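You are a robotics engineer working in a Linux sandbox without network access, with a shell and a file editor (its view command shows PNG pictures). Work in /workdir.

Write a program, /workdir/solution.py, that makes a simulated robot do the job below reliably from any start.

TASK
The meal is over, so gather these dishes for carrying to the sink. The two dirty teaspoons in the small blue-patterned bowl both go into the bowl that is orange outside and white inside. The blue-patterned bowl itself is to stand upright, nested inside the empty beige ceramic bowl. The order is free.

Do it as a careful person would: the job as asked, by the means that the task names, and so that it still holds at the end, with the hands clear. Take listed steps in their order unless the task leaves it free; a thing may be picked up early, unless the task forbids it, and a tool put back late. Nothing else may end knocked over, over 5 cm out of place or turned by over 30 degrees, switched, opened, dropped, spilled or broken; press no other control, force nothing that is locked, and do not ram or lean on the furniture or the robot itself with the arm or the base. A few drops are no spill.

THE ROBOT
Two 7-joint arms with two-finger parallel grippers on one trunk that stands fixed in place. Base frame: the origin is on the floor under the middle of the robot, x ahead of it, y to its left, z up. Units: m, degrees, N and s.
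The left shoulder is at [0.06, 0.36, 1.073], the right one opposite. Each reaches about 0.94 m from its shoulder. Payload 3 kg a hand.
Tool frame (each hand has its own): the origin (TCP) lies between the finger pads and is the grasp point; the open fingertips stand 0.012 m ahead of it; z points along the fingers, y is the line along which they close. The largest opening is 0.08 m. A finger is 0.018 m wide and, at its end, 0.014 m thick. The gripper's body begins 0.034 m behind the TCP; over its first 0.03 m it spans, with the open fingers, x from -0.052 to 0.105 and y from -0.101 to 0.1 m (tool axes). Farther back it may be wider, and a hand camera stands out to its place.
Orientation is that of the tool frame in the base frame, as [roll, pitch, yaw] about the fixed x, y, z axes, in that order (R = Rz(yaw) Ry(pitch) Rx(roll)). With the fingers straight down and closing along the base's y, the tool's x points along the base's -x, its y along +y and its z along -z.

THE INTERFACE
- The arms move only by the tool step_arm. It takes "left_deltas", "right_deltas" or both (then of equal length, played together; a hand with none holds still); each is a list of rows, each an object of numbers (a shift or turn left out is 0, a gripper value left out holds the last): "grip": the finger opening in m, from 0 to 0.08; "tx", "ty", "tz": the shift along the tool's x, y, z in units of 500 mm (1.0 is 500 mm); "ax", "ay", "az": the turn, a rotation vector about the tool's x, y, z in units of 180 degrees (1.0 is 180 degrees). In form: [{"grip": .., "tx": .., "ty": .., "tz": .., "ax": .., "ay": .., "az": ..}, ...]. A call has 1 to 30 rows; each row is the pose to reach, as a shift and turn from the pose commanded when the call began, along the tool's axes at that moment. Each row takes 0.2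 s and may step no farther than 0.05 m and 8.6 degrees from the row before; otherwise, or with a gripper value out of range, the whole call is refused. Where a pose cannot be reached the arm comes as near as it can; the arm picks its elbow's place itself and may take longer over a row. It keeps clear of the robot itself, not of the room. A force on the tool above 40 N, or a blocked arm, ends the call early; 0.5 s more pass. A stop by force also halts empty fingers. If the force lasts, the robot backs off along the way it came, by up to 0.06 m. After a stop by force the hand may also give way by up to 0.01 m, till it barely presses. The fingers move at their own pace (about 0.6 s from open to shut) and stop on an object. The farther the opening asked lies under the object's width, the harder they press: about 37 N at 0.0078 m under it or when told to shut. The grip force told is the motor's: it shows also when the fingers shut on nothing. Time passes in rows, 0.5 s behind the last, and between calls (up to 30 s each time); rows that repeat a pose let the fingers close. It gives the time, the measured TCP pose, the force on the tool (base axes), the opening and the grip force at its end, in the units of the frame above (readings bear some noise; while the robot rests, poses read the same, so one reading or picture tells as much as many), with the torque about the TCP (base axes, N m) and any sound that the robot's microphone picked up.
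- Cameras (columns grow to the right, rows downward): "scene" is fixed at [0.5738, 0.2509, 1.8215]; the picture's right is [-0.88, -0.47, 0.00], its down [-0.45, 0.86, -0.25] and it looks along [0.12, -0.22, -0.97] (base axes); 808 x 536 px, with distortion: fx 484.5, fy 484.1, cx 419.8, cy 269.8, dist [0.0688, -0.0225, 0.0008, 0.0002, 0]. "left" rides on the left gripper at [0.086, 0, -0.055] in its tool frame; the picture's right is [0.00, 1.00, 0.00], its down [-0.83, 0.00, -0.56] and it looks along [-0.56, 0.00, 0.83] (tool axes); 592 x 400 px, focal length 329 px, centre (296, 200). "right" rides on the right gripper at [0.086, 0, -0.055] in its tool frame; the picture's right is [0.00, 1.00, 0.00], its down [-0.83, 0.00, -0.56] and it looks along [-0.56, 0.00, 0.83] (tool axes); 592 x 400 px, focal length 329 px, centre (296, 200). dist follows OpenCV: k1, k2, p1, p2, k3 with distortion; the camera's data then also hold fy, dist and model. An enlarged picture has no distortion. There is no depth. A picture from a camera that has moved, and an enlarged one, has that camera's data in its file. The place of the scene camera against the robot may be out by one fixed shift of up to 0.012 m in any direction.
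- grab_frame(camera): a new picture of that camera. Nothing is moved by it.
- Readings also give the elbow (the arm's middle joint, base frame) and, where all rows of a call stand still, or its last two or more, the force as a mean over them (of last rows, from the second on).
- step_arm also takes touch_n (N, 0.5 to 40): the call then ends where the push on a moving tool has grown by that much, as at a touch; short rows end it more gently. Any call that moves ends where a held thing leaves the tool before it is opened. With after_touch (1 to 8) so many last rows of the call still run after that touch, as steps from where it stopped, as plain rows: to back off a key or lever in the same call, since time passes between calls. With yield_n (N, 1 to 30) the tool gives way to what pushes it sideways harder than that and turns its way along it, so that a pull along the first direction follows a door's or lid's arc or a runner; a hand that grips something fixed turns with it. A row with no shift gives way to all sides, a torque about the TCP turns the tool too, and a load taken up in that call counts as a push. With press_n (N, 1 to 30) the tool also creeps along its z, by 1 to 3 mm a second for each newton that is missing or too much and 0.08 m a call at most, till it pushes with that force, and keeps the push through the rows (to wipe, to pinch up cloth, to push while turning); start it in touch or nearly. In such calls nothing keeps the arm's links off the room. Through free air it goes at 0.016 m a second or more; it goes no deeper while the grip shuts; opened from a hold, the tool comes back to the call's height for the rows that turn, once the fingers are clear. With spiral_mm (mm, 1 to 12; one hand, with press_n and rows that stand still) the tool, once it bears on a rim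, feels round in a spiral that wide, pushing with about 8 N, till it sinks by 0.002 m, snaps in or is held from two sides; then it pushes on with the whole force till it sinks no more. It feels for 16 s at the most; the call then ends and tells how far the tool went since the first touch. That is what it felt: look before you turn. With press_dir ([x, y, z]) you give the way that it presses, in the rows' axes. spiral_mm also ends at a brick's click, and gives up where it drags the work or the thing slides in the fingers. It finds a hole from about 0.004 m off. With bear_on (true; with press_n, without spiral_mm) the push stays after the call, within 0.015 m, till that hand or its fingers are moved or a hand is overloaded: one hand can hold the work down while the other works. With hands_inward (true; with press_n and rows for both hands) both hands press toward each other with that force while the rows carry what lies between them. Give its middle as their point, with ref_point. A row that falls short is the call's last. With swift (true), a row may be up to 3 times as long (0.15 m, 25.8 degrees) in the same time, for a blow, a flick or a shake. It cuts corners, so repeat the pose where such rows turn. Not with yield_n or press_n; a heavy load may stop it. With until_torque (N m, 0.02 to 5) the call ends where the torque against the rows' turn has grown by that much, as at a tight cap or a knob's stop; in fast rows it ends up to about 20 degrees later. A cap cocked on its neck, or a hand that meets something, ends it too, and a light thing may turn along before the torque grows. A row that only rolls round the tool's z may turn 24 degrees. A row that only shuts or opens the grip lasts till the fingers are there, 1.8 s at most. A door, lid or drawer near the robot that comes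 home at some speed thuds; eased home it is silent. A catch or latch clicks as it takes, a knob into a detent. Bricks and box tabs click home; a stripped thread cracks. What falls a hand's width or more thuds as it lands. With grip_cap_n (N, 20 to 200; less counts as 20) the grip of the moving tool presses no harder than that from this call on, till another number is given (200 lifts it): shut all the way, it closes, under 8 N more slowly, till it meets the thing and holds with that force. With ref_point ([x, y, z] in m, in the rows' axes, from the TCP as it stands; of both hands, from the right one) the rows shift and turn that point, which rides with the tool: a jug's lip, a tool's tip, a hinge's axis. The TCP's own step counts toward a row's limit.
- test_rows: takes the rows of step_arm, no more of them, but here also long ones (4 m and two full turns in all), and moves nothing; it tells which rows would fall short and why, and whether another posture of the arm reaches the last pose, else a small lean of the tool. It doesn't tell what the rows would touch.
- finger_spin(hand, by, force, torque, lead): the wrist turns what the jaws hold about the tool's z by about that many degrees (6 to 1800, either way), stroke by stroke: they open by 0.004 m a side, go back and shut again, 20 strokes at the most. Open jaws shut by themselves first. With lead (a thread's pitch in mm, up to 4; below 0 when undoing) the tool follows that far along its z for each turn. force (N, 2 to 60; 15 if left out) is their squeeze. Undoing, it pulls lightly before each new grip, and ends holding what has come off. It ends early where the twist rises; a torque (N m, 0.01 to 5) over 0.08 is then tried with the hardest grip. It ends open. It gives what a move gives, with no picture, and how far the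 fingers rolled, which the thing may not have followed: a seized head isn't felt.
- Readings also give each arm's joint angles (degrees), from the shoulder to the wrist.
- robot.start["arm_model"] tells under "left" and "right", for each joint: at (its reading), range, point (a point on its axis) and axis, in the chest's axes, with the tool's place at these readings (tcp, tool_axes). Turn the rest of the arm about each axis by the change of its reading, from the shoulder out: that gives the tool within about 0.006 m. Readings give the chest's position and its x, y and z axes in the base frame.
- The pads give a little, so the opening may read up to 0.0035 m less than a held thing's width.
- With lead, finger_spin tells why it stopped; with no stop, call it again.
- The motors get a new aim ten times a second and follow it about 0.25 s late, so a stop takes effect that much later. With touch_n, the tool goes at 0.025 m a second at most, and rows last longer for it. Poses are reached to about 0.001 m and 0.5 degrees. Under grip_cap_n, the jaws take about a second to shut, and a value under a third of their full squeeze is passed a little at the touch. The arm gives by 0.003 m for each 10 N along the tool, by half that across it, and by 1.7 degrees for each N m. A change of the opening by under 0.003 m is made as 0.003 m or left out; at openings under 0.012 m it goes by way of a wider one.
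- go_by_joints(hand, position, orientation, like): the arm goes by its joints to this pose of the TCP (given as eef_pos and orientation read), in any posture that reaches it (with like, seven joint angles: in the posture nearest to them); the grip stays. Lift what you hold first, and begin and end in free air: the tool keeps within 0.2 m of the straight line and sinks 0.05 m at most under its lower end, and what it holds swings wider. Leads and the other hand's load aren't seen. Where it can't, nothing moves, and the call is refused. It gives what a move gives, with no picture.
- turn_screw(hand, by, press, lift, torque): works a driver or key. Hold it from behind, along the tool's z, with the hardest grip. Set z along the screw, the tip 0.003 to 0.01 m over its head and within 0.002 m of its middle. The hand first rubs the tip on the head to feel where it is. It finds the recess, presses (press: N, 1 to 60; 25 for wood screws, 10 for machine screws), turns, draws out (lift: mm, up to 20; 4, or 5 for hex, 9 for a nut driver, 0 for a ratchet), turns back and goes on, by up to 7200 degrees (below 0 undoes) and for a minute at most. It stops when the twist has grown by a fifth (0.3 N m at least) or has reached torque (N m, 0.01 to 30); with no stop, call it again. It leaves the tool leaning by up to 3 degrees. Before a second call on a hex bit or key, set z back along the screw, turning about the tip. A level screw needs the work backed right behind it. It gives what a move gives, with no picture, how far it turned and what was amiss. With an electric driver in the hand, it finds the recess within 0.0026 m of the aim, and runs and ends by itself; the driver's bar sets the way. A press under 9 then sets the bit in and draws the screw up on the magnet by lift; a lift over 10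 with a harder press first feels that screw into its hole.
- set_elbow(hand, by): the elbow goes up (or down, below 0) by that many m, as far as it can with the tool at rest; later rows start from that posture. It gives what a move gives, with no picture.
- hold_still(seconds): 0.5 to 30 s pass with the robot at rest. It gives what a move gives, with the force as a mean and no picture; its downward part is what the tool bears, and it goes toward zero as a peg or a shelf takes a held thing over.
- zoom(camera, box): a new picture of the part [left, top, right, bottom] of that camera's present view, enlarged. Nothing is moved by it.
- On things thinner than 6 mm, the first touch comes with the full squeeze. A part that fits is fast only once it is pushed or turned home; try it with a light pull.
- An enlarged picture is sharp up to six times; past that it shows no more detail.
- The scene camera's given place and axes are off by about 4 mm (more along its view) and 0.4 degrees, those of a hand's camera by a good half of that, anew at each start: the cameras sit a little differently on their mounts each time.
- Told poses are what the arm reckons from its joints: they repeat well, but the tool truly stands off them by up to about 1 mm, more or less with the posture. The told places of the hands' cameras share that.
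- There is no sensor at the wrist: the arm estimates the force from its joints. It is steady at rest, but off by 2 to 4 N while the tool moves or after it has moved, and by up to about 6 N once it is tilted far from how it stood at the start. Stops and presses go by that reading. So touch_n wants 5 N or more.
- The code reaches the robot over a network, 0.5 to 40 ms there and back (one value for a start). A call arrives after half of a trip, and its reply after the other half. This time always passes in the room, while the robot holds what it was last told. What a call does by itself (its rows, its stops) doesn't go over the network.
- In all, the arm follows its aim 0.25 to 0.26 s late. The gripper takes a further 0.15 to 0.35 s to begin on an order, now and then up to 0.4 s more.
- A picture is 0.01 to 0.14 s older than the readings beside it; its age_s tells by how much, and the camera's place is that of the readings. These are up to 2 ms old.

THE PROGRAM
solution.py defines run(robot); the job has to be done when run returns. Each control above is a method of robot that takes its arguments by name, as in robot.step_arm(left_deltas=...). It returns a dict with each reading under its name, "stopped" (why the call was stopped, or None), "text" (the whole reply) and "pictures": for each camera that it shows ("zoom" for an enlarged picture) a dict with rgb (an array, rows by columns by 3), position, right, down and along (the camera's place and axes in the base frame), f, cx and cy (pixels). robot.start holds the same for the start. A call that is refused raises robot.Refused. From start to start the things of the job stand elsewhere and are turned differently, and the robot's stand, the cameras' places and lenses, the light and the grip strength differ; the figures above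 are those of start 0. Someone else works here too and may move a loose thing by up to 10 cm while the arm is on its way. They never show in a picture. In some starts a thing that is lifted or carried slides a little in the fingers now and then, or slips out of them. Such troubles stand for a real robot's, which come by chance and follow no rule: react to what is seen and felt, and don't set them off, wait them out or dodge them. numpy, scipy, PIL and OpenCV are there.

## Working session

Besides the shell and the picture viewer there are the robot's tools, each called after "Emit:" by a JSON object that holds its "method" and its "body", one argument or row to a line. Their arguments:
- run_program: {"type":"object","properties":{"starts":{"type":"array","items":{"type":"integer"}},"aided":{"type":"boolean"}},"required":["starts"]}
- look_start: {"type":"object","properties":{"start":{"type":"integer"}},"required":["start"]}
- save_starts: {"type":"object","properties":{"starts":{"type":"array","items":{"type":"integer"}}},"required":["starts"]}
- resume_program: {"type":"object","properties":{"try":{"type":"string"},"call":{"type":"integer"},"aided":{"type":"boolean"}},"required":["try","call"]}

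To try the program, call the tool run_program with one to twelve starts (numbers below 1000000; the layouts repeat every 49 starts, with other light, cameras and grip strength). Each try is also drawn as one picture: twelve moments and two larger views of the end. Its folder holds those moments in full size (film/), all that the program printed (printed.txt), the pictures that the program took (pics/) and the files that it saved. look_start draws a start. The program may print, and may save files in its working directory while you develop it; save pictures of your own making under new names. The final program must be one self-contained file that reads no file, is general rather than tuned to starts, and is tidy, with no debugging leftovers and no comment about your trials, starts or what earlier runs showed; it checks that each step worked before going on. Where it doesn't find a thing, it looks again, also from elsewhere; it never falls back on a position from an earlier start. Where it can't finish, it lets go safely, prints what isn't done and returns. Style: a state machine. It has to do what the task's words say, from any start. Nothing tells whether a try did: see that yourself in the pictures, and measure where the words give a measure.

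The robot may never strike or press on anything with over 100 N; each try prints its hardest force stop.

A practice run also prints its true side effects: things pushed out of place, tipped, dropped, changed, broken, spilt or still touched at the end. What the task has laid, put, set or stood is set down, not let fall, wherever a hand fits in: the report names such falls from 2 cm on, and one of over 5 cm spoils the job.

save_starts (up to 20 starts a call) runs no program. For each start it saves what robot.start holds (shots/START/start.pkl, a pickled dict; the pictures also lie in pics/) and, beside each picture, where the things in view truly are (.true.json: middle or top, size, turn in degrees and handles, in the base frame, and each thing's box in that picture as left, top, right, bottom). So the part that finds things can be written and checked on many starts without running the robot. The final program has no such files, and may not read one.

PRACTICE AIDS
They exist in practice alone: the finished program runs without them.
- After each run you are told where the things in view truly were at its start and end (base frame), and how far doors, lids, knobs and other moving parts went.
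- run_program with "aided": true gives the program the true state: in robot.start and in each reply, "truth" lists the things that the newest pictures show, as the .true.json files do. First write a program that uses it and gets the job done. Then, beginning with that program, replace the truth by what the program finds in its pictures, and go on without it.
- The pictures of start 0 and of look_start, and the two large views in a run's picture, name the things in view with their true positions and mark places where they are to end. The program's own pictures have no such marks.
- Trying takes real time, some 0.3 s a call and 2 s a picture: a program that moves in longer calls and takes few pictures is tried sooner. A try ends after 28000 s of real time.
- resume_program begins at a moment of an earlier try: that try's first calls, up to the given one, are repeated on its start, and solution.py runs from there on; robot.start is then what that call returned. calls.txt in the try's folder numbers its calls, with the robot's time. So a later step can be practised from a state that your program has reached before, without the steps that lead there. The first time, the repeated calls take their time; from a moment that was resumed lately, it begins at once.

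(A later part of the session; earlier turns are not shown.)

```bash
cd /workdir && ls && ls runs | tail -20 && wc -l src/*.py && cat dev/build.sh
```

```text
__pycache__
dev
pics
runs
shots
solution.py
src
src_v009
src_v011
src_v016
start0
015_start13
015_start15
015_start19
015_start2
015_start21
015_start3
015_start7
015_start9
016_start49
016_start50
016_start51
016_start52
016_start53
016_start54
016_start55
016_start56
016_start57
016_start58
016_start59
016_start60
  119 src/a_base.py
  122 src/b_pic.py
  135 src/c_bowl.py
  231 src/d_spoon.py
  186 src/e_arm.py
  203 src/f_plan.py
  414 src/g_job.py
 1410 total
cd /workdir; cat src/*.py > solution.py; [ "$1" = clean ] || cat dev/harness.py $1 >> solution.py; python3 -m py_compile solution.py
```

```bash
cd /workdir && cat src/g_job.py
```

```text
# ---------------------------------------------------------------- the job

class State(Enum):
    SURVEY = auto()
    COUNT_SPOONS = auto()
    FIND_SPOON = auto()
    SEARCH_TABLE = auto()
    DRAG_SPOON = auto()
    GRIP_SPOON = auto()
    LAY_SPOON = auto()
    CHECK_NEST = auto()
    FIND_BOWL = auto()
    GRIP_BOWL = auto()
    SET_BOWL = auto()
    FINAL_CHECK = auto()
    RECOVER = auto()
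    FINISH = auto()
    END = auto()


MOST_VISITS = 12  # to any one state, for the spoons and again for the bowl
NESTED_RIM = TABLE + 0.060  # the blue rim's height when that bowl stands in the beige one


class Job:
    """The state machine: each state has a method of its name that gives the next state."""

    def __init__(self, robot):
        self.robot, readings = robot, dict(robot.start)
        self.left, self.right = Arm(robot, 'left', readings), Arm(robot, 'right', readings)
        self.arm, self.watcher = self.right, self.left
        self.visits = Counter()
        self.untouched = None  # the table as the scene camera first showed it
        self.bowls = {}
        self.bias = {}  # for each bowl: where it is, less where the watcher's camera has it
        self.hidden = set()  # the bowls that the watcher has lost sight of before
        self.doubts = 0  # how often a bowl was not where a survey had it
        self.laid, self.loose = [], []  # the spoons seen in the orange bowl, and elsewhere
        self.grasp = self.hold = None  # where the held thing was taken, and how a spoon sits
        self.better_place = None  # set while the blue bowl is only being shifted on the table
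        self.spoons_over = self.nested = False

    def run(self):
        state = State.SURVEY
        while state is not State.END:
            self.visits[state] += 1
            if self.visits[state] > MOST_VISITS:
                state = State.FINISH if self.spoons_over else State.RECOVER
                self.leave_spoons()
            try:
                state = getattr(self, state.name.lower())()
            except (Stuck, self.robot.Refused) as trouble:
                print(f'In {state.name}, {trouble}.')
                state = State.RECOVER

    def leave_spoons(self):
        """Goes on from the spoons to the bowl."""
        if not self.spoons_over:
            self.spoons_over = True
            self.visits.clear()
        return State.CHECK_NEST

    # -- looking

    def work_with(self, arm):
        """Sends the other arm to its station, to watch."""
        self.arm, self.watcher = arm, self.left if arm is self.right else self.right
        self.watcher.travel(self.watcher.station())

    def others(self, name):
        return [bowl for bowl in self.bowls.values() if bowl.name != name]

    def way(self):
        """Places on the spoons' way from bowl to bowl."""
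        return np.linspace(self.bowls['blue'].rim, self.bowls['orange'].rim, 16)

    def picture(self, source):
        return self.robot.grab_frame(camera=source)['pictures'][source]

    def watch(self, name, middle, half):
        """The watcher's picture of a place, trued by what it got wrong about a bowl near there."""
        return displaced(self.watcher.look(middle, half), self.bias.get(name, 0))

    def remember(self, bowl):
        """Keeps a bowl's measured place, and how far off the watcher's camera has it."""
        seen, match = fit_bowl([self.watcher.look(bowl.rim, 0.2)], bowl, 0.007)
        self.bowls[bowl.name], self.bias[bowl.name] = bowl, (bowl.rim - seen.rim) * (match > 0.33)

    def has_moved(self, name):
        """Whether the watcher sees a bowl away from its place; follows it there.

        A bowl that is lost from sight calls for a new survey. If that happens again, it is
        taken to be behind the working arm.
        """
        bowl = self.bowls[name]
        camera = self.watch(name, bowl.rim, 0.2)
        if fit_bowl([camera], bowl, 0.001)[1] > 0.33:
            return False
        seen = spot_bowl(camera, bowl)
        if seen is None and name not in self.hidden:
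            self.hidden.add(name)
            raise Stuck(f'the {name} bowl is out of sight')
        if seen is None or gap(seen.rim, bowl.rim) < bowl.shape.radius / 6:
            return False
        self.bowls[name] = seen
        return True

    def look_round(self, place, half):
        """Pictures of a place from three spots above it."""
        cameras, target = [], at_height(place, TABLE + 0.035)
        for pose in self.arm.views(target):
            self.arm.travel(pose)
            cameras.append(self.arm.look(target, half + 0.02))
        return cameras

    def inspect(self, name, half):
        """Measures where a bowl stands, and gives the pictures, trued by its known height."""
        for _ in range(3):
            bowl = self.bowls[name]
            cameras = self.look_round(bowl.rim, half)
            fit, match = fit_bowl(cameras, spot_bowl(cameras[1], bowl) or bowl, 0.003, 0.003)
            standing = Bowl(name, at_height(fit.rim, TABLE + fit.shape.height))
            if match < 0.55:
                self.bowls[name] = spot_bowl(self.watcher.look(bowl.rim, 0.2), bowl) or bowl
            elif gap(fit.rim, bowl.rim) > 0.03:
                self.bowls[name] = standing
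            else:
                self.remember(standing)
                return [displaced(camera, standing.rim - fit.rim) for camera in cameras]
        self.doubts += 1
        raise Stuck(f'the {name} bowl does not stand where it was seen')

    def spoons_astray(self, cameras, place):
        """The spoons near a place that belong to the job and aren't in the orange bowl."""
        return [spoon for spoon in find_spoons(cameras, place, 0.125, self.bowls.values())
                if gap(spoon.middle, place) < 0.11 and gap(spoon.middle, self.way()).min() < STRAY
                and not self.bowls['orange'].holds(spoon.outline)]

    def see_held_bowl(self):
        """How the blue bowl hangs in the fingers: as its wall has it, unless it is seen to lean."""
        pose, side = self.arm.pose, self.arm.side
        expected = Bowl('blue', pose.apply(np.array([0, side * 0.0565, 0.005])),
                        pose.axes @ unit([0, side * 0.29, -0.96]))
        camera = self.watch('blue', expected.rim, 0.11)
        _, plain = fit_bowl([camera], expected, 0.005, 0.004)
        leaning, match = fit_bowl([camera], expected, 0.005, 0.004, 0.2)
        if match < max(plain + 0.06, 0.35):
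            return expected
        swung = turn_between(expected.opening, leaning.opening)
        return Bowl('blue', pose.place + swung @ (expected.rim - pose.place), leaning.opening)

    # -- handling

    def pinch(self, grasp, widest):
        """Closes in on a grasp in stages, as long as the blue bowl stays put and nothing is in the
        way, and shuts the fingers. Tells whether they hold something; if not, backs away."""
        arm = self.arm
        arm.failed.append(grasp.pose)
        arm.travel(arm.above(grasp.pose))
        arm.glide(grasp.pose.backed(APPROACH), grip=grasp.opening)
        hindered = False
        for back in (0.03, 0):
            hindered = (hindered or self.has_moved('blue')
                        or arm.glide(grasp.pose.backed(back), 0.005, touch_n=9))
        if not (hindered or self.has_moved('blue')):
            arm.grip(0)
            if 0.001 < arm.width < widest:
                arm.failed.pop()
                arm.holding, self.grasp = True, grasp
                return True
            arm.grip(grasp.opening)
        arm.glide(grasp.pose.backed(APPROACH))
        return False

    def let_go(self, opening):
        self.arm.grip(opening)
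        self.arm.glide(self.arm.pose.backed(0.06), 0.012)

    def put_back(self):
        """Lowers what is held to where it was taken, and lets go."""
        arm = self.arm
        arm.rise()
        arm.glide(arm.above(self.grasp.pose))
        arm.glide(self.grasp.pose.shifted(UP * 0.08))
        arm.glide(self.grasp.pose, 0.005, touch_n=6)
        self.let_go(arm.width + 0.01)

    def shift_bowl(self):
        """Plans to stand the blue bowl where it is easier to get at, with the nearer hand."""
        blue, arms = self.bowls['blue'], (self.left, self.right)
        strays = [spoon for spoon in self.loose if not blue.holds(spoon.outline)]
        self.better_place = plan_better_place(arms, blue, self.others('blue'), strays)
        if self.better_place is None:
            raise Stuck('there is no better place for the blue bowl')
        self.work_with(min(arms, key=lambda arm: gap(arm.shoulder, blue.rim)))
        return State.FIND_BOWL

    # -- states

    def survey(self):
        """Finds the bowls from above the table, or else, or when in doubt, from the stations."""
        for arm in (self.arm, self.watcher):
            arm.travel(arm.station())
        self.untouched = self.untouched or self.picture('scene')
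        found = {}
        for source in np.roll(['scene', 'left', 'right'], self.doubts).tolist():
            found = {**find_bowls(self.picture(source)), **found}
            if len({**self.bowls, **found}) == len(SHAPES):
                break
        for name, bowl in found.items():
            if name not in self.bowls or gap(bowl.rim, self.bowls[name].rim) > 0.025:
                self.bowls[name] = bowl
        if len(self.bowls) < len(SHAPES):
            raise Stuck('a bowl is not to be seen')
        return State.CHECK_NEST if self.spoons_over else State.COUNT_SPOONS

    def count_spoons(self):
        """Looks into the orange bowl, which also checks the spoon that was laid last."""
        self.work_with(self.right)
        cameras, bowl = self.inspect('orange', 0.1), self.bowls['orange']
        spoons = find_spoons(cameras, bowl.rim, 0.1, self.bowls.values())
        self.laid = [spoon for spoon in spoons if bowl.holds(spoon.outline)]
        return self.leave_spoons() if len(self.laid) == 2 or self.spoons_over else State.FIND_SPOON

    def find_spoon(self):
        """Looks into the blue bowl and round it for the next spoon."""
        self.work_with(self.right)
        cameras = self.inspect('blue', 0.125)
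        self.loose = self.spoons_astray(cameras, self.bowls['blue'].rim)
        return State.GRIP_SPOON if self.loose else State.SEARCH_TABLE

    def search_table(self):
        """Looks for a stray spoon where the table has changed, then along the spoons' way."""
        arm, way = self.arm, self.way()
        arm.travel(arm.station())
        places = changed_places(self.untouched, self.picture('scene'), way, self.bowls.values())
        for place in [*places, way[5], way[10]]:
            if gap(place, arm.shoulder) < 0.95:
                self.loose = self.spoons_astray(self.look_round(place, 0.125), place)
                if self.loose:
                    self.visits[State.SEARCH_TABLE] = 0
                    return State.GRIP_SPOON
        return State.COUNT_SPOONS if self.visits[State.SEARCH_TABLE] < 2 else self.leave_spoons()

    def drag_spoon(self):
        """Slides a spoon that lies too near a bowl into the open, under the shut fingertips."""
        arm = self.arm
        plan = plan_dragging(arm, self.loose[0], self.bowls.values(), self.loose[1:])
        if plan is None:
            return self.shift_bowl()
        pose, shift = plan
        arm.travel(arm.above(pose))
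        arm.glide(pose.backed(0.05), grip=0.0)
        arm.glide(pose.shifted(UP * 0.015), 0.005, touch_n=9)
        arm.glide(pose.shifted(-UP * 0.006), 0.002, touch_n=6)
        down = (-UP @ arm.pose.axes).tolist()
        arm.glide(arm.pose.shifted(shift), 0.006, press_n=6, press_dir=down)
        arm.glide(arm.pose.backed(0.05), 0.012)
        return State.FIND_SPOON

    def grip_spoon(self):
        """Pinches a spoon by its handle and lifts it, or else makes room for that."""
        arm, bowls = self.arm, self.bowls.values()
        grasp = plan_spoon_grasp(arm, self.loose[0], bowls, self.loose[1:])
        if grasp is None and len(self.loose) > 1:
            self.loose.reverse()
            grasp = plan_spoon_grasp(arm, self.loose[0], bowls, self.loose[1:])
        spoon = self.loose[0]
        if grasp is None:
            return State.DRAG_SPOON if spoon.on_table else self.shift_bowl()
        tucked = spoon.on_table and any(bowl.overhangs(spoon.outline) for bowl in bowls)
        if tucked and self.visits[State.DRAG_SPOON] < 2:
            return State.DRAG_SPOON
        if not self.pinch(grasp, 0.016):
            return State.FIND_SPOON
        along = spoon.along @ arm.pose.axes
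        reach = (arm.pose.place - spoon.middle) @ spoon.along
        self.hold = np.array([np.arctan2(-along[2], along[0]), reach, 0])
        arm.glide(arm.pose.shifted(UP * 0.05), 0.012)
        return State.LAY_SPOON

    def lay_spoon(self):
        """Shows the spoon to the watcher over the orange bowl, then lowers it in and lets go."""
        arm, bowl = self.arm, self.bowls['orange']
        handle = azimuth_of(bowl.rim - self.watcher.pose.place) - np.pi / 2
        heading = handle + np.pi * (np.cos(self.hold[0]) < 0)
        hover = Pose(bowl.rim + ray(handle) * 0.05, tool_axes(heading)).raised_to(CLEAR)
        while gap(hover.place, arm.shoulder) > 0.76:
            hover = arm.above(hover)
        arm.rise()
        sightings = []
        for pose in (hover.shifted(UP * 0.025), hover):
            arm.glide(pose)
            sightings.append((self.watch('orange', pose.place - UP * 0.03, 0.14), arm.pose))
        if self.has_moved('orange'):
            return State.LAY_SPOON
        hold, roll, match = fit_held_spoon(sightings, self.hold, arm.width < 0.006)
        if match > 0.3:
            self.hold = hold
        opening, outline = arm.width + 0.009, held_outline(self.hold, roll)
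        goal = plan_laying(arm, outline, bowl, self.bowls.values(), self.laid, opening)
        if goal is None:
            raise Stuck('there is no way to lay the spoon in the orange bowl')
        arm.glide(goal.raised_to(CLEAR))
        arm.glide(goal.shifted(UP * 0.04), 0.015)
        if self.has_moved('orange'):
            return State.LAY_SPOON
        arm.glide(goal, 0.005, touch_n=6)
        if self.has_moved('orange'):
            return State.LAY_SPOON
        self.let_go(opening)
        return State.COUNT_SPOONS

    def check_nest(self):
        """Looks whether the blue bowl's rim lies level, low and centred in the beige bowl."""
        self.work_with(self.left)
        cameras, cream = self.inspect('cream', 0.11), self.bowls['cream']
        nested = Bowl('blue', at_height(cream.rim, NESTED_RIM))
        blue, match = fit_bowl(cameras, nested, 0.007, 0.003, 0.08)
        self.nested = (match > 0.5 and gap(blue.rim, cream.rim) < 0.016 and blue.tilt < 10 * DEG
                       and blue.rim[2] < NESTED_RIM + 0.006)
        return State.FINAL_CHECK if self.nested else State.FIND_BOWL

    def find_bowl(self):
        """Measures where the blue bowl stands, or else how it leans on the way to the beige one."""
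        try:
            cameras = self.inspect('blue', 0.125)
        except Stuck:
            for place in np.linspace(self.bowls['blue'].rim, self.bowls['cream'].rim, 4):
                cameras = self.look_round(place, 0.15)
                blue, match = search_bowl(cameras, 'blue', place)
                if match > 0.6 and blue.tilt < 68 * DEG:
                    self.remember(blue)
                    break
            else:
                raise
        self.loose = self.spoons_astray(cameras, self.bowls['blue'].rim)
        return State.GRIP_BOWL

    def grip_bowl(self):
        """Pinches the blue bowl's rim and lifts it."""
        arm = self.arm
        grasp = plan_bowl_grasp(arm, self.bowls['blue'], self.others('blue'), self.loose)
        if grasp is None and self.better_place is None:
            return self.shift_bowl()
        if grasp is None:
            raise Stuck('the blue bowl is out of reach')
        if not self.pinch(grasp, 0.009):
            return State.FIND_BOWL
        arm.glide(arm.pose.shifted(UP * (0.07 if self.better_place is None else 0.03)), 0.012)
        return State.SET_BOWL

    def set_bowl(self):
        """Carries the blue bowl to the beige one, or to its better place, and stands it there."""
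        arm, nesting = self.arm, self.better_place is None
        rim = at_height(self.bowls['cream'].rim, NESTED_RIM) if nesting else self.better_place
        others = [self.bowls['orange']] if nesting else self.others('blue')
        over = UP * (0.064 if nesting else 0.025)
        for _ in range(2):
            goal = plan_setting(arm, self.see_held_bowl(), rim, others, 0.004 * nesting)
            if goal is None:
                raise Stuck('there is no way to set the blue bowl down')
            arm.glide(goal.shifted(over), 0.018)
            if nesting and self.has_moved('cream'):
                return State.SET_BOWL
        arm.glide(goal.shifted(UP * 0.02), 0.005, touch_n=6)
        if nesting and self.has_moved('cream'):
            arm.glide(goal.shifted(over), 0.018)
            return State.SET_BOWL
        arm.glide(goal.shifted(-UP * 0.006), 0.004, touch_n=6)
        arm.holding = False
        arm.glide(arm.pose.shifted(unit((rim - arm.pose.place) * FLAT) * 0.002), grip=0.013)
        self.let_go(0.013)
        self.bowls['blue'], self.better_place = Bowl('blue', rim), None
        return State.CHECK_NEST if self.spoons_over else State.FIND_SPOON

    def final_check(self):
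        """With both hands clear, looks whether the two filled bowls stand as they were checked."""
        self.work_with(self.right)
        self.arm.travel(self.arm.station())
        if self.has_moved('orange'):
            return State.COUNT_SPOONS
        self.work_with(self.left)
        return State.CHECK_NEST if self.has_moved('cream') else State.FINISH

    def recover(self):
        """Empties the hand after a trouble, to start again from what is there now."""
        if self.arm.holding:
            self.put_back()
        self.better_place = None
        return State.SURVEY

    def finish(self):
        """Lets go of anything held, clears the hands away and tells what isn't done."""
        try:
            if self.arm.holding:
                self.put_back()
            for arm in (self.arm, self.watcher):
                arm.travel(arm.station())
        except (Stuck, self.robot.Refused) as trouble:
            print(f'Not done: the hands are not cleared away, as {trouble}.')
        if len(self.laid) < 2:
            print(f'Not done: {len(self.laid)} of the 2 teaspoons seen in the orange bowl.')
        if not self.nested:
            print('Not done: the blue bowl is not seen nested in the beige bowl.')
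        if len(self.laid) == 2 and self.nested:
            print('Done: both teaspoons are in the orange bowl and the blue bowl is nested.')
        return State.END


def run(robot):
    Job(robot).run()
```

```bash
cd /workdir && cat src/a_base.py src/b_pic.py src/c_bowl.py
```

```text
"""Puts two teaspoons into the orange bowl and nests the blue bowl in the beige (cream) one.

The job is the state machine `Job` at the end of the file. The right hand moves the spoons,
the left hand moves the bowl, and the idle hand's camera watches what the other one does.
Dishes are found by fitting their outlines to the edges in pictures from several spots.
Lengths are in m, angles in radians, and places in the robot's base frame.
"""
from collections import Counter, namedtuple
from enum import Enum, auto
from itertools import product

import cv2
import numpy as np
from scipy.spatial.transform import Rotation

UP = np.array([0.0, 0.0, 1.0])
FLAT = np.array([1.0, 1.0, 0.0])
TABLE = 0.75  # the height of the table's top
CLEAR = TABLE + 0.21  # a hand at this height passes over the dishes with what it holds
DEG = np.pi / 180


# ---------------------------------------------------------------- geometry

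def norm(v):
    return np.linalg.norm(v, axis=-1)


def unit(v):
    v = np.asarray(v, float)
    return v / np.maximum(norm(v), 1e-12)[..., None]


def ray(azimuth, elevation=0.0):
    """Unit vectors of the given compass directions and rises."""
    azimuth, elevation = np.broadcast_arrays(azimuth, elevation)
    level = np.cos(elevation)
    return np.stack([np.cos(azimuth) * level, np.sin(azimuth) * level, np.sin(elevation)], -1)


def azimuth_of(v):
    return np.arctan2(v[..., 1], v[..., 0])


def elevation_of(v):
    return np.arctan2(v[..., 2], norm(v[..., :2]))


def gap(a, b):
    """Distance between places as seen from above."""
    return norm((a - b)[..., :2])


def at_height(place, z):
    return place * FLAT + UP * z


def grid(*steps):
    """Every combination of the given values, one in each row."""
    return np.stack(np.meshgrid(*steps), -1).reshape(-1, len(steps))


def turn(rotation_vector):
    return Rotation.from_rotvec(rotation_vector).as_matrix()


def turn_between(a, b):
    """The shortest turn from one unit vector to another."""
    return turn(unit(np.cross(a, b)) * np.arccos(np.clip(a @ b, -1, 1)))


class Pose(namedtuple('Pose', 'place axes')):
    """A frame: its origin, and its axes as columns."""

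    def apply(self, points):
        return self.place + points @ self.axes.T

    def local(self, points):
        return (points - self.place) @ self.axes

    def shifted(self, shift):
        return Pose(self.place + shift, self.axes)

    def raised_to(self, height):
        return Pose(at_height(self.place, height), self.axes)

    def backed(self, distance):
        return self.shifted(-distance * self.axes[:, 2])


def angle_between(one, other):
    return Rotation.from_matrix(one.axes.T @ other.axes).magnitude()


def tool_axes(heading, lean=np.zeros(3)):
    """A hand with its camera side toward `heading` and its fingers swung from straight down
    toward the level vector `lean`, by that vector's length."""
    x = ray(heading)
    return turn(np.cross(lean, UP)) @ np.column_stack([x, np.cross(x, UP), -UP])


def heading_and_lean(axes):
    lean = unit(axes[:, 2] * FLAT) * (elevation_of(axes[:, 2]) + np.pi / 2)
    return azimuth_of(turn(np.cross(UP, lean)) @ axes[:, 0]), lean


def climb(score, start, spread, rounds=9, samples=240):
    """Maximises a vectorised score by sampling ever closer round the best guesses."""
    random = np.random.default_rng(0)
    best = mean = np.array(start, float)
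    cover = np.diag(np.square(spread))
    for _ in range(rounds):
        guesses = random.multivariate_normal(mean, cover, samples)
        guesses[:2] = best, mean
        values = score(guesses)
        elite = guesses[np.argsort(-values)[:samples // 10]]
        cover = 0.25 * cover + 0.75 * (elite - mean).T @ (elite - mean) / len(elite)
        best, mean = elite[0], elite.mean(0)
    return best, values.max()


# ---------------------------------------------------------------- pictures

def project(camera, points):
    """Pixel columns and rows of points in a camera's picture."""
    offset = points - camera['position']
    depth = np.maximum(offset @ camera['along'], 1e-3)
    x = np.clip(offset @ camera['right'] / depth, -1.5, 1.5)
    y = np.clip(offset @ camera['down'] / depth, -1.5, 1.5)
    if camera.get('dist') is not None:
        k1, k2, p1, p2, k3 = camera['dist']
        r2 = x * x + y * y
        gain = 1 + r2 * (k1 + r2 * (k2 + r2 * k3))
        x, y = (x * gain + 2 * p1 * x * y + p2 * (r2 + 2 * x * x),
                y * gain + 2 * p2 * x * y + p1 * (r2 + 2 * y * y))
    return camera['cx'] + camera['f'] * x, camera['cy'] + camera.get('fy', camera['f']) * y


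class Patch:
    """A picture laid out on a square of a plane, with its edges sorted by direction."""

    DIRECTIONS = 16

    def __init__(self, camera, middle, half, pixel, axes=np.eye(3)):
        self.eye, self.middle, self.axes, self.pixel = camera['position'], middle, axes, pixel
        self.half = int(half / pixel)
        self.size = 2 * self.half + 1
        rows, columns = np.mgrid[:self.size, :self.size]
        u, v = (a.astype(np.float32) for a in project(camera, self.place(columns, rows)))
        height, width = camera['rgb'].shape[:2]
        self.seen = (u > 2) & (u < width - 3) & (v > 2) & (v < height - 3)
        shrink = pixel * camera['f'] / norm(middle - self.eye)
        smooth = cv2.GaussianBlur(camera['rgb'].astype(np.float32), (0, 0), max(0.7, 0.5 * shrink))
        self.colour = cv2.remap(smooth, u, v, cv2.INTER_LINEAR, borderMode=cv2.BORDER_REPLICATE)
        self.shade = cv2.GaussianBlur(np.log(self.colour + 12), (0, 0), 0.8)
        self.maps = {}

    def place(self, column, row):
        steps = np.stack([column - self.half, row - self.half], -1) * self.pixel
        return self.middle + steps @ self.axes[:, :2].T

    def locate(self, points):
        """Where the camera's lines of sight to the points cross the plane, in pixels."""
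        eye = (self.eye - self.middle) @ self.axes
        sight = (points - self.eye) @ self.axes
        return (eye[:2] - sight[..., :2] * eye[2] / sight[..., 2:]) / self.pixel + self.half

    def slopes(self):
        return [cv2.Sobel(self.shade, cv2.CV_32F, dx, 1 - dx, scale=1 / 8) for dx in (1, 0)]

    def thin_edges(self):
        """Strength (0 to 1) and direction of the lines where the colour changes fastest."""
        gx, gy = self.slopes()
        xx, yy, xy = (gx * gx).mean(2), (gy * gy).mean(2), (gx * gy).mean(2)
        across = 0.5 * np.arctan2(2 * xy, xx - yy)
        strength = np.sqrt(np.hypot(xx - yy, 2 * xy))
        rows, columns = np.mgrid[:self.size, :self.size].astype(np.float32)
        crest = self.seen.copy()
        for side in (-1, 1):
            crest &= strength >= cv2.remap(strength, columns + side * np.cos(across),
                                           rows + side * np.sin(across), cv2.INTER_LINEAR)
        faint = max(0.015, 2.5 * np.median(strength[self.seen])) if self.seen.any() else 1.0
        return crest * strength ** 2 / (strength ** 2 + faint ** 2), across + np.pi / 2

    def edges(self, slack):
        """For each direction, how well an edge within about `slack` of each pixel matches it."""
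        if slack not in self.maps:
            strength, along = self.thin_edges()
            reach = int(np.ceil(2 * slack / self.pixel))
            falloff = np.exp(-0.5 * (np.arange(1, reach + 1) * self.pixel / slack) ** 2)
            maps = []
            for k in range(self.DIRECTIONS):
                match = strength * np.cos(along - k * np.pi / self.DIRECTIONS) ** 12
                for axis in (0, 1):
                    spread = match
                    for step, share in enumerate(falloff, 1):
                        nearby = np.maximum(np.roll(match, step, axis), np.roll(match, -step, axis))
                        spread = np.maximum(spread, np.float32(share) * nearby)
                    match = spread
                maps.append(match)
            self.maps[slack] = np.array(maps, np.float32)
        return self.maps[slack]

    def direction(self, step):
        share = np.arctan2(step[..., 1], step[..., 0]) / np.pi
        return np.rint(share * self.DIRECTIONS).astype(int) % self.DIRECTIONS

    def index(self, pixels):
        column, row = np.moveaxis(np.clip(np.rint(pixels), 0, self.size - 1).astype(int), -1, 0)
        return row, column

    def support(self, outline, slack):
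        """Edge match at each corner of closed outlines (..., corners, 3)."""
        pixels = self.locate(outline)
        step = np.roll(pixels, -1, -2) - np.roll(pixels, 1, -2)
        return self.edges(slack)[(self.direction(step), *self.index(pixels))]

    def sweep(self, outline, slack):
        """Mean edge match of a closed outline in the plane (corners, 2), put at every pixel."""
        shifts = np.rint(outline / self.pixel).astype(int)
        directions = self.direction(np.roll(outline, -1, 0) - np.roll(outline, 1, 0))
        border = int(0.1 / self.pixel)
        if ('wide', slack) not in self.maps:
            padding = ((0, 0), (border, border), (border, border))
            self.maps['wide', slack] = np.pad((self.edges(slack) * 255).astype(np.uint16), padding)
        total = np.zeros((self.size, self.size), np.uint16)
        for k, (x, y) in zip(directions, shifts + border):
            total += self.maps['wide', slack][k, y:y + self.size, x:x + self.size]
        return total / np.float32(255 * len(outline))


def displaced(camera, shift):
    """The same picture, with all that it shows taken to stand farther on by `shift`."""
    return dict(camera, position=camera['position'] + shift)


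def peaks(values, apart, count):
    """Columns and rows of the highest local maxima."""
    rows, columns = np.nonzero(values >= cv2.dilate(values, np.ones((apart, apart), np.uint8)))
    order = np.argsort(-values[rows, columns])[:count]
    return columns[order], rows[order]


# ---------------------------------------------------------------- bowls

# A bowl's size, and its wall's radii at some depths under the rim.
Shape = namedtuple('Shape', 'radius height depths radii')
SHAPES = {
    'blue': Shape(0.0604, 0.053, (0, 0.023, 0.036, 0.053), (0.059, 0.054, 0.046, 0.028)),
    'cream': Shape(0.0756, 0.051, (0, 0.024, 0.051), (0.074, 0.066, 0.035)),
    'orange': Shape(0.0821, 0.075, (0, 0.053, 0.075), (0.081, 0.072, 0.052)),
}
CIRCLE = ray(np.arange(96) * np.pi / 48)
PALENESS = np.float32([-1.0, 0.45, 0.7])  # high on china, low on wood


class Bowl:
    """A bowl, given by the middle of its rim and the way that it opens."""

    def __init__(self, name, rim, opening=UP):
        self.name, self.shape, self.rim, self.opening = name, SHAPES[name], rim, opening
        self.tilt = np.pi / 2 - elevation_of(opening)

    def radius_and_depth(self, points):
        depth = (self.rim - points) @ self.opening
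        return norm(points - self.rim + depth[..., None] * self.opening), depth

    def distance(self, points):
        """From each point to the wall."""
        depths = np.linspace(0, self.shape.height, 30)
        radii = np.interp(depths, self.shape.depths, self.shape.radii)
        radius, depth = self.radius_and_depth(points)
        return np.hypot(radius[..., None] - radii, depth[..., None] - depths).min(-1)

    def outside_by(self, points):
        """How far the points that lie well under the rim are outside the wall."""
        radius, depth = self.radius_and_depth(points)
        return (radius - np.interp(depth, self.shape.depths, self.shape.radii))[depth > 0.012]

    def room_to(self, points):
        return self.outside_by(points).min(initial=1)

    def pierced_by(self, points):
        outside = self.outside_by(points)
        return (outside > 0.008).any() and (outside < -0.008).any()

    def overhangs(self, points):
        return not self.holds(points) and gap(points, self.rim).min() < self.shape.radius - 0.004

    def holds(self, points):
        return (self.outside_by(points) < 0).sum() > len(points) / 4


def rim_match(patch, radius):
    """How well a rim of this radius, with china inside and wood outside, fits round each pixel."""
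    gx, gy = (g @ PALENESS for g in patch.slopes())
    length = np.hypot(gx, gy) + 0.02
    reach = int(radius / patch.pixel) + 4
    y, x = np.mgrid[-reach:reach + 1, -reach:reach + 1]
    distance = np.maximum(np.hypot(x, y), 1e-6)
    band = np.exp(-0.5 * (distance - radius / patch.pixel) ** 2)
    band /= -band.sum() * distance
    return sum(cv2.filter2D(g / length * patch.seen, -1, band * k, borderType=cv2.BORDER_CONSTANT)
               for g, k in ((gx, x), (gy, y)))


def rim_candidates(camera, name, around, half, count):
    """Likely middles of a standing bowl's rim, with their matches."""
    shape = SHAPES[name]
    patch = Patch(camera, at_height(around, TABLE + shape.height), half, 0.002)
    match = rim_match(patch, shape.radius)
    columns, rows = peaks(match, 15, count)
    return list(zip(patch.place(columns, rows), match[rows, columns]))


def find_bowls(camera):
    """The likeliest places of the three bowls within reach; those in doubt are left out."""
    options = []
    for name in SHAPES:
        candidates = rim_candidates(camera, name, np.array([0.7, 0.0, 0.0]), 0.72, 12)
        options.append([(rim, match) for rim, match in candidates if 0.35 < rim[0] < 1.02])
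    choices = [choice for choice in product(*(option + [(None, 0.5)] for option in options))
               if all(a is None or b is None or a is b or gap(a, b) > 0.11
                      for (a, _), (b, _) in product(choice, choice))]
    best = max(choices, key=lambda choice: sum(match for _, match in choice))
    return {name: Bowl(name, rim) for name, (rim, _) in zip(SHAPES, best) if rim is not None}


def rim_outline(poses, radius):
    """Rims for poses (x, y, z, slope along x, slope along y)."""
    rise = poses[..., 3:5] @ CIRCLE[:, :2].T
    return poses[..., None, :3] + radius * unit(CIRCLE + rise[..., None] * UP)


def fit_bowl(cameras, bowl, shift=0.003, rise=0.0, tilt=0.0):
    """Fits a bowl's rim to the pictures' edges, with the freedom given; gives it and its match."""
    radius = bowl.shape.radius
    patches = [Patch(camera, bowl.rim, radius + 0.045, 0.0007) for camera in cameras]
    pose = np.r_[bowl.rim, -bowl.opening[:2] / bowl.opening[2]]
    spread = np.array([shift, shift, rise, tilt, tilt])
    for slack, share in ((0.002, 1.0), (0.0008, 0.3)):
        def score(poses):
            rims = rim_outline(poses, radius)
            return np.mean([patch.support(rims, slack).mean(-1) for patch in patches], 0)
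        pose, value = climb(score, pose, spread * share, 6, 300 if tilt else 100)
    return Bowl(bowl.name, pose[:3], unit(np.r_[-pose[3:], 1])), value


def spot_bowl(camera, bowl):
    """A bowl of this kind that stands within a hand's length of the given one, or None."""
    best, least = None, 0.75
    for rim, paleness in rim_candidates(camera, bowl.name, bowl.rim, 0.22, 3):
        fit, match = fit_bowl([camera], Bowl(bowl.name, rim))
        if match > 0.3 and match + paleness > least and gap(fit.rim, bowl.rim) < 0.135:
            best, least = fit, match + paleness
    return best


def search_bowl(cameras, name, around):
    """The best fit of a bowl that may lean and ride on something, near a place, and its match."""
    shape = SHAPES[name]
    middle = at_height(around, TABLE + shape.height + 0.015)
    patches = [Patch(camera, middle, 0.16, 0.0015) for camera in cameras]
    steps = np.arange(-0.09, 0.091, 0.005)
    places = middle + grid(steps, steps, np.arange(-0.012, 0.03, 0.008))
    guesses = []
    for tilt in np.arange(0, 66, 13) * DEG:
        for azimuth in np.linspace(0, 2 * np.pi, int(27 * np.sin(tilt)) + 1, endpoint=False):
            opening = ray(azimuth, np.pi / 2 - tilt)
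            rims = places[:, None] + shape.radius * CIRCLE[::3] @ turn_between(UP, opening).T
            values = np.mean([patch.support(rims, 0.003).mean(-1) for patch in patches], 0)
            guesses.append((values.max(), Bowl(name, places[np.argmax(values)], opening)))
    guesses.sort(key=lambda guess: -guess[0])
    fits = [fit_bowl(cameras, bowl, 0.003, 0.004, 0.1 / bowl.opening[2] ** 1.5)
            for _, bowl in guesses[:6]]
    return max(fits, key=lambda fit: fit[1])
```

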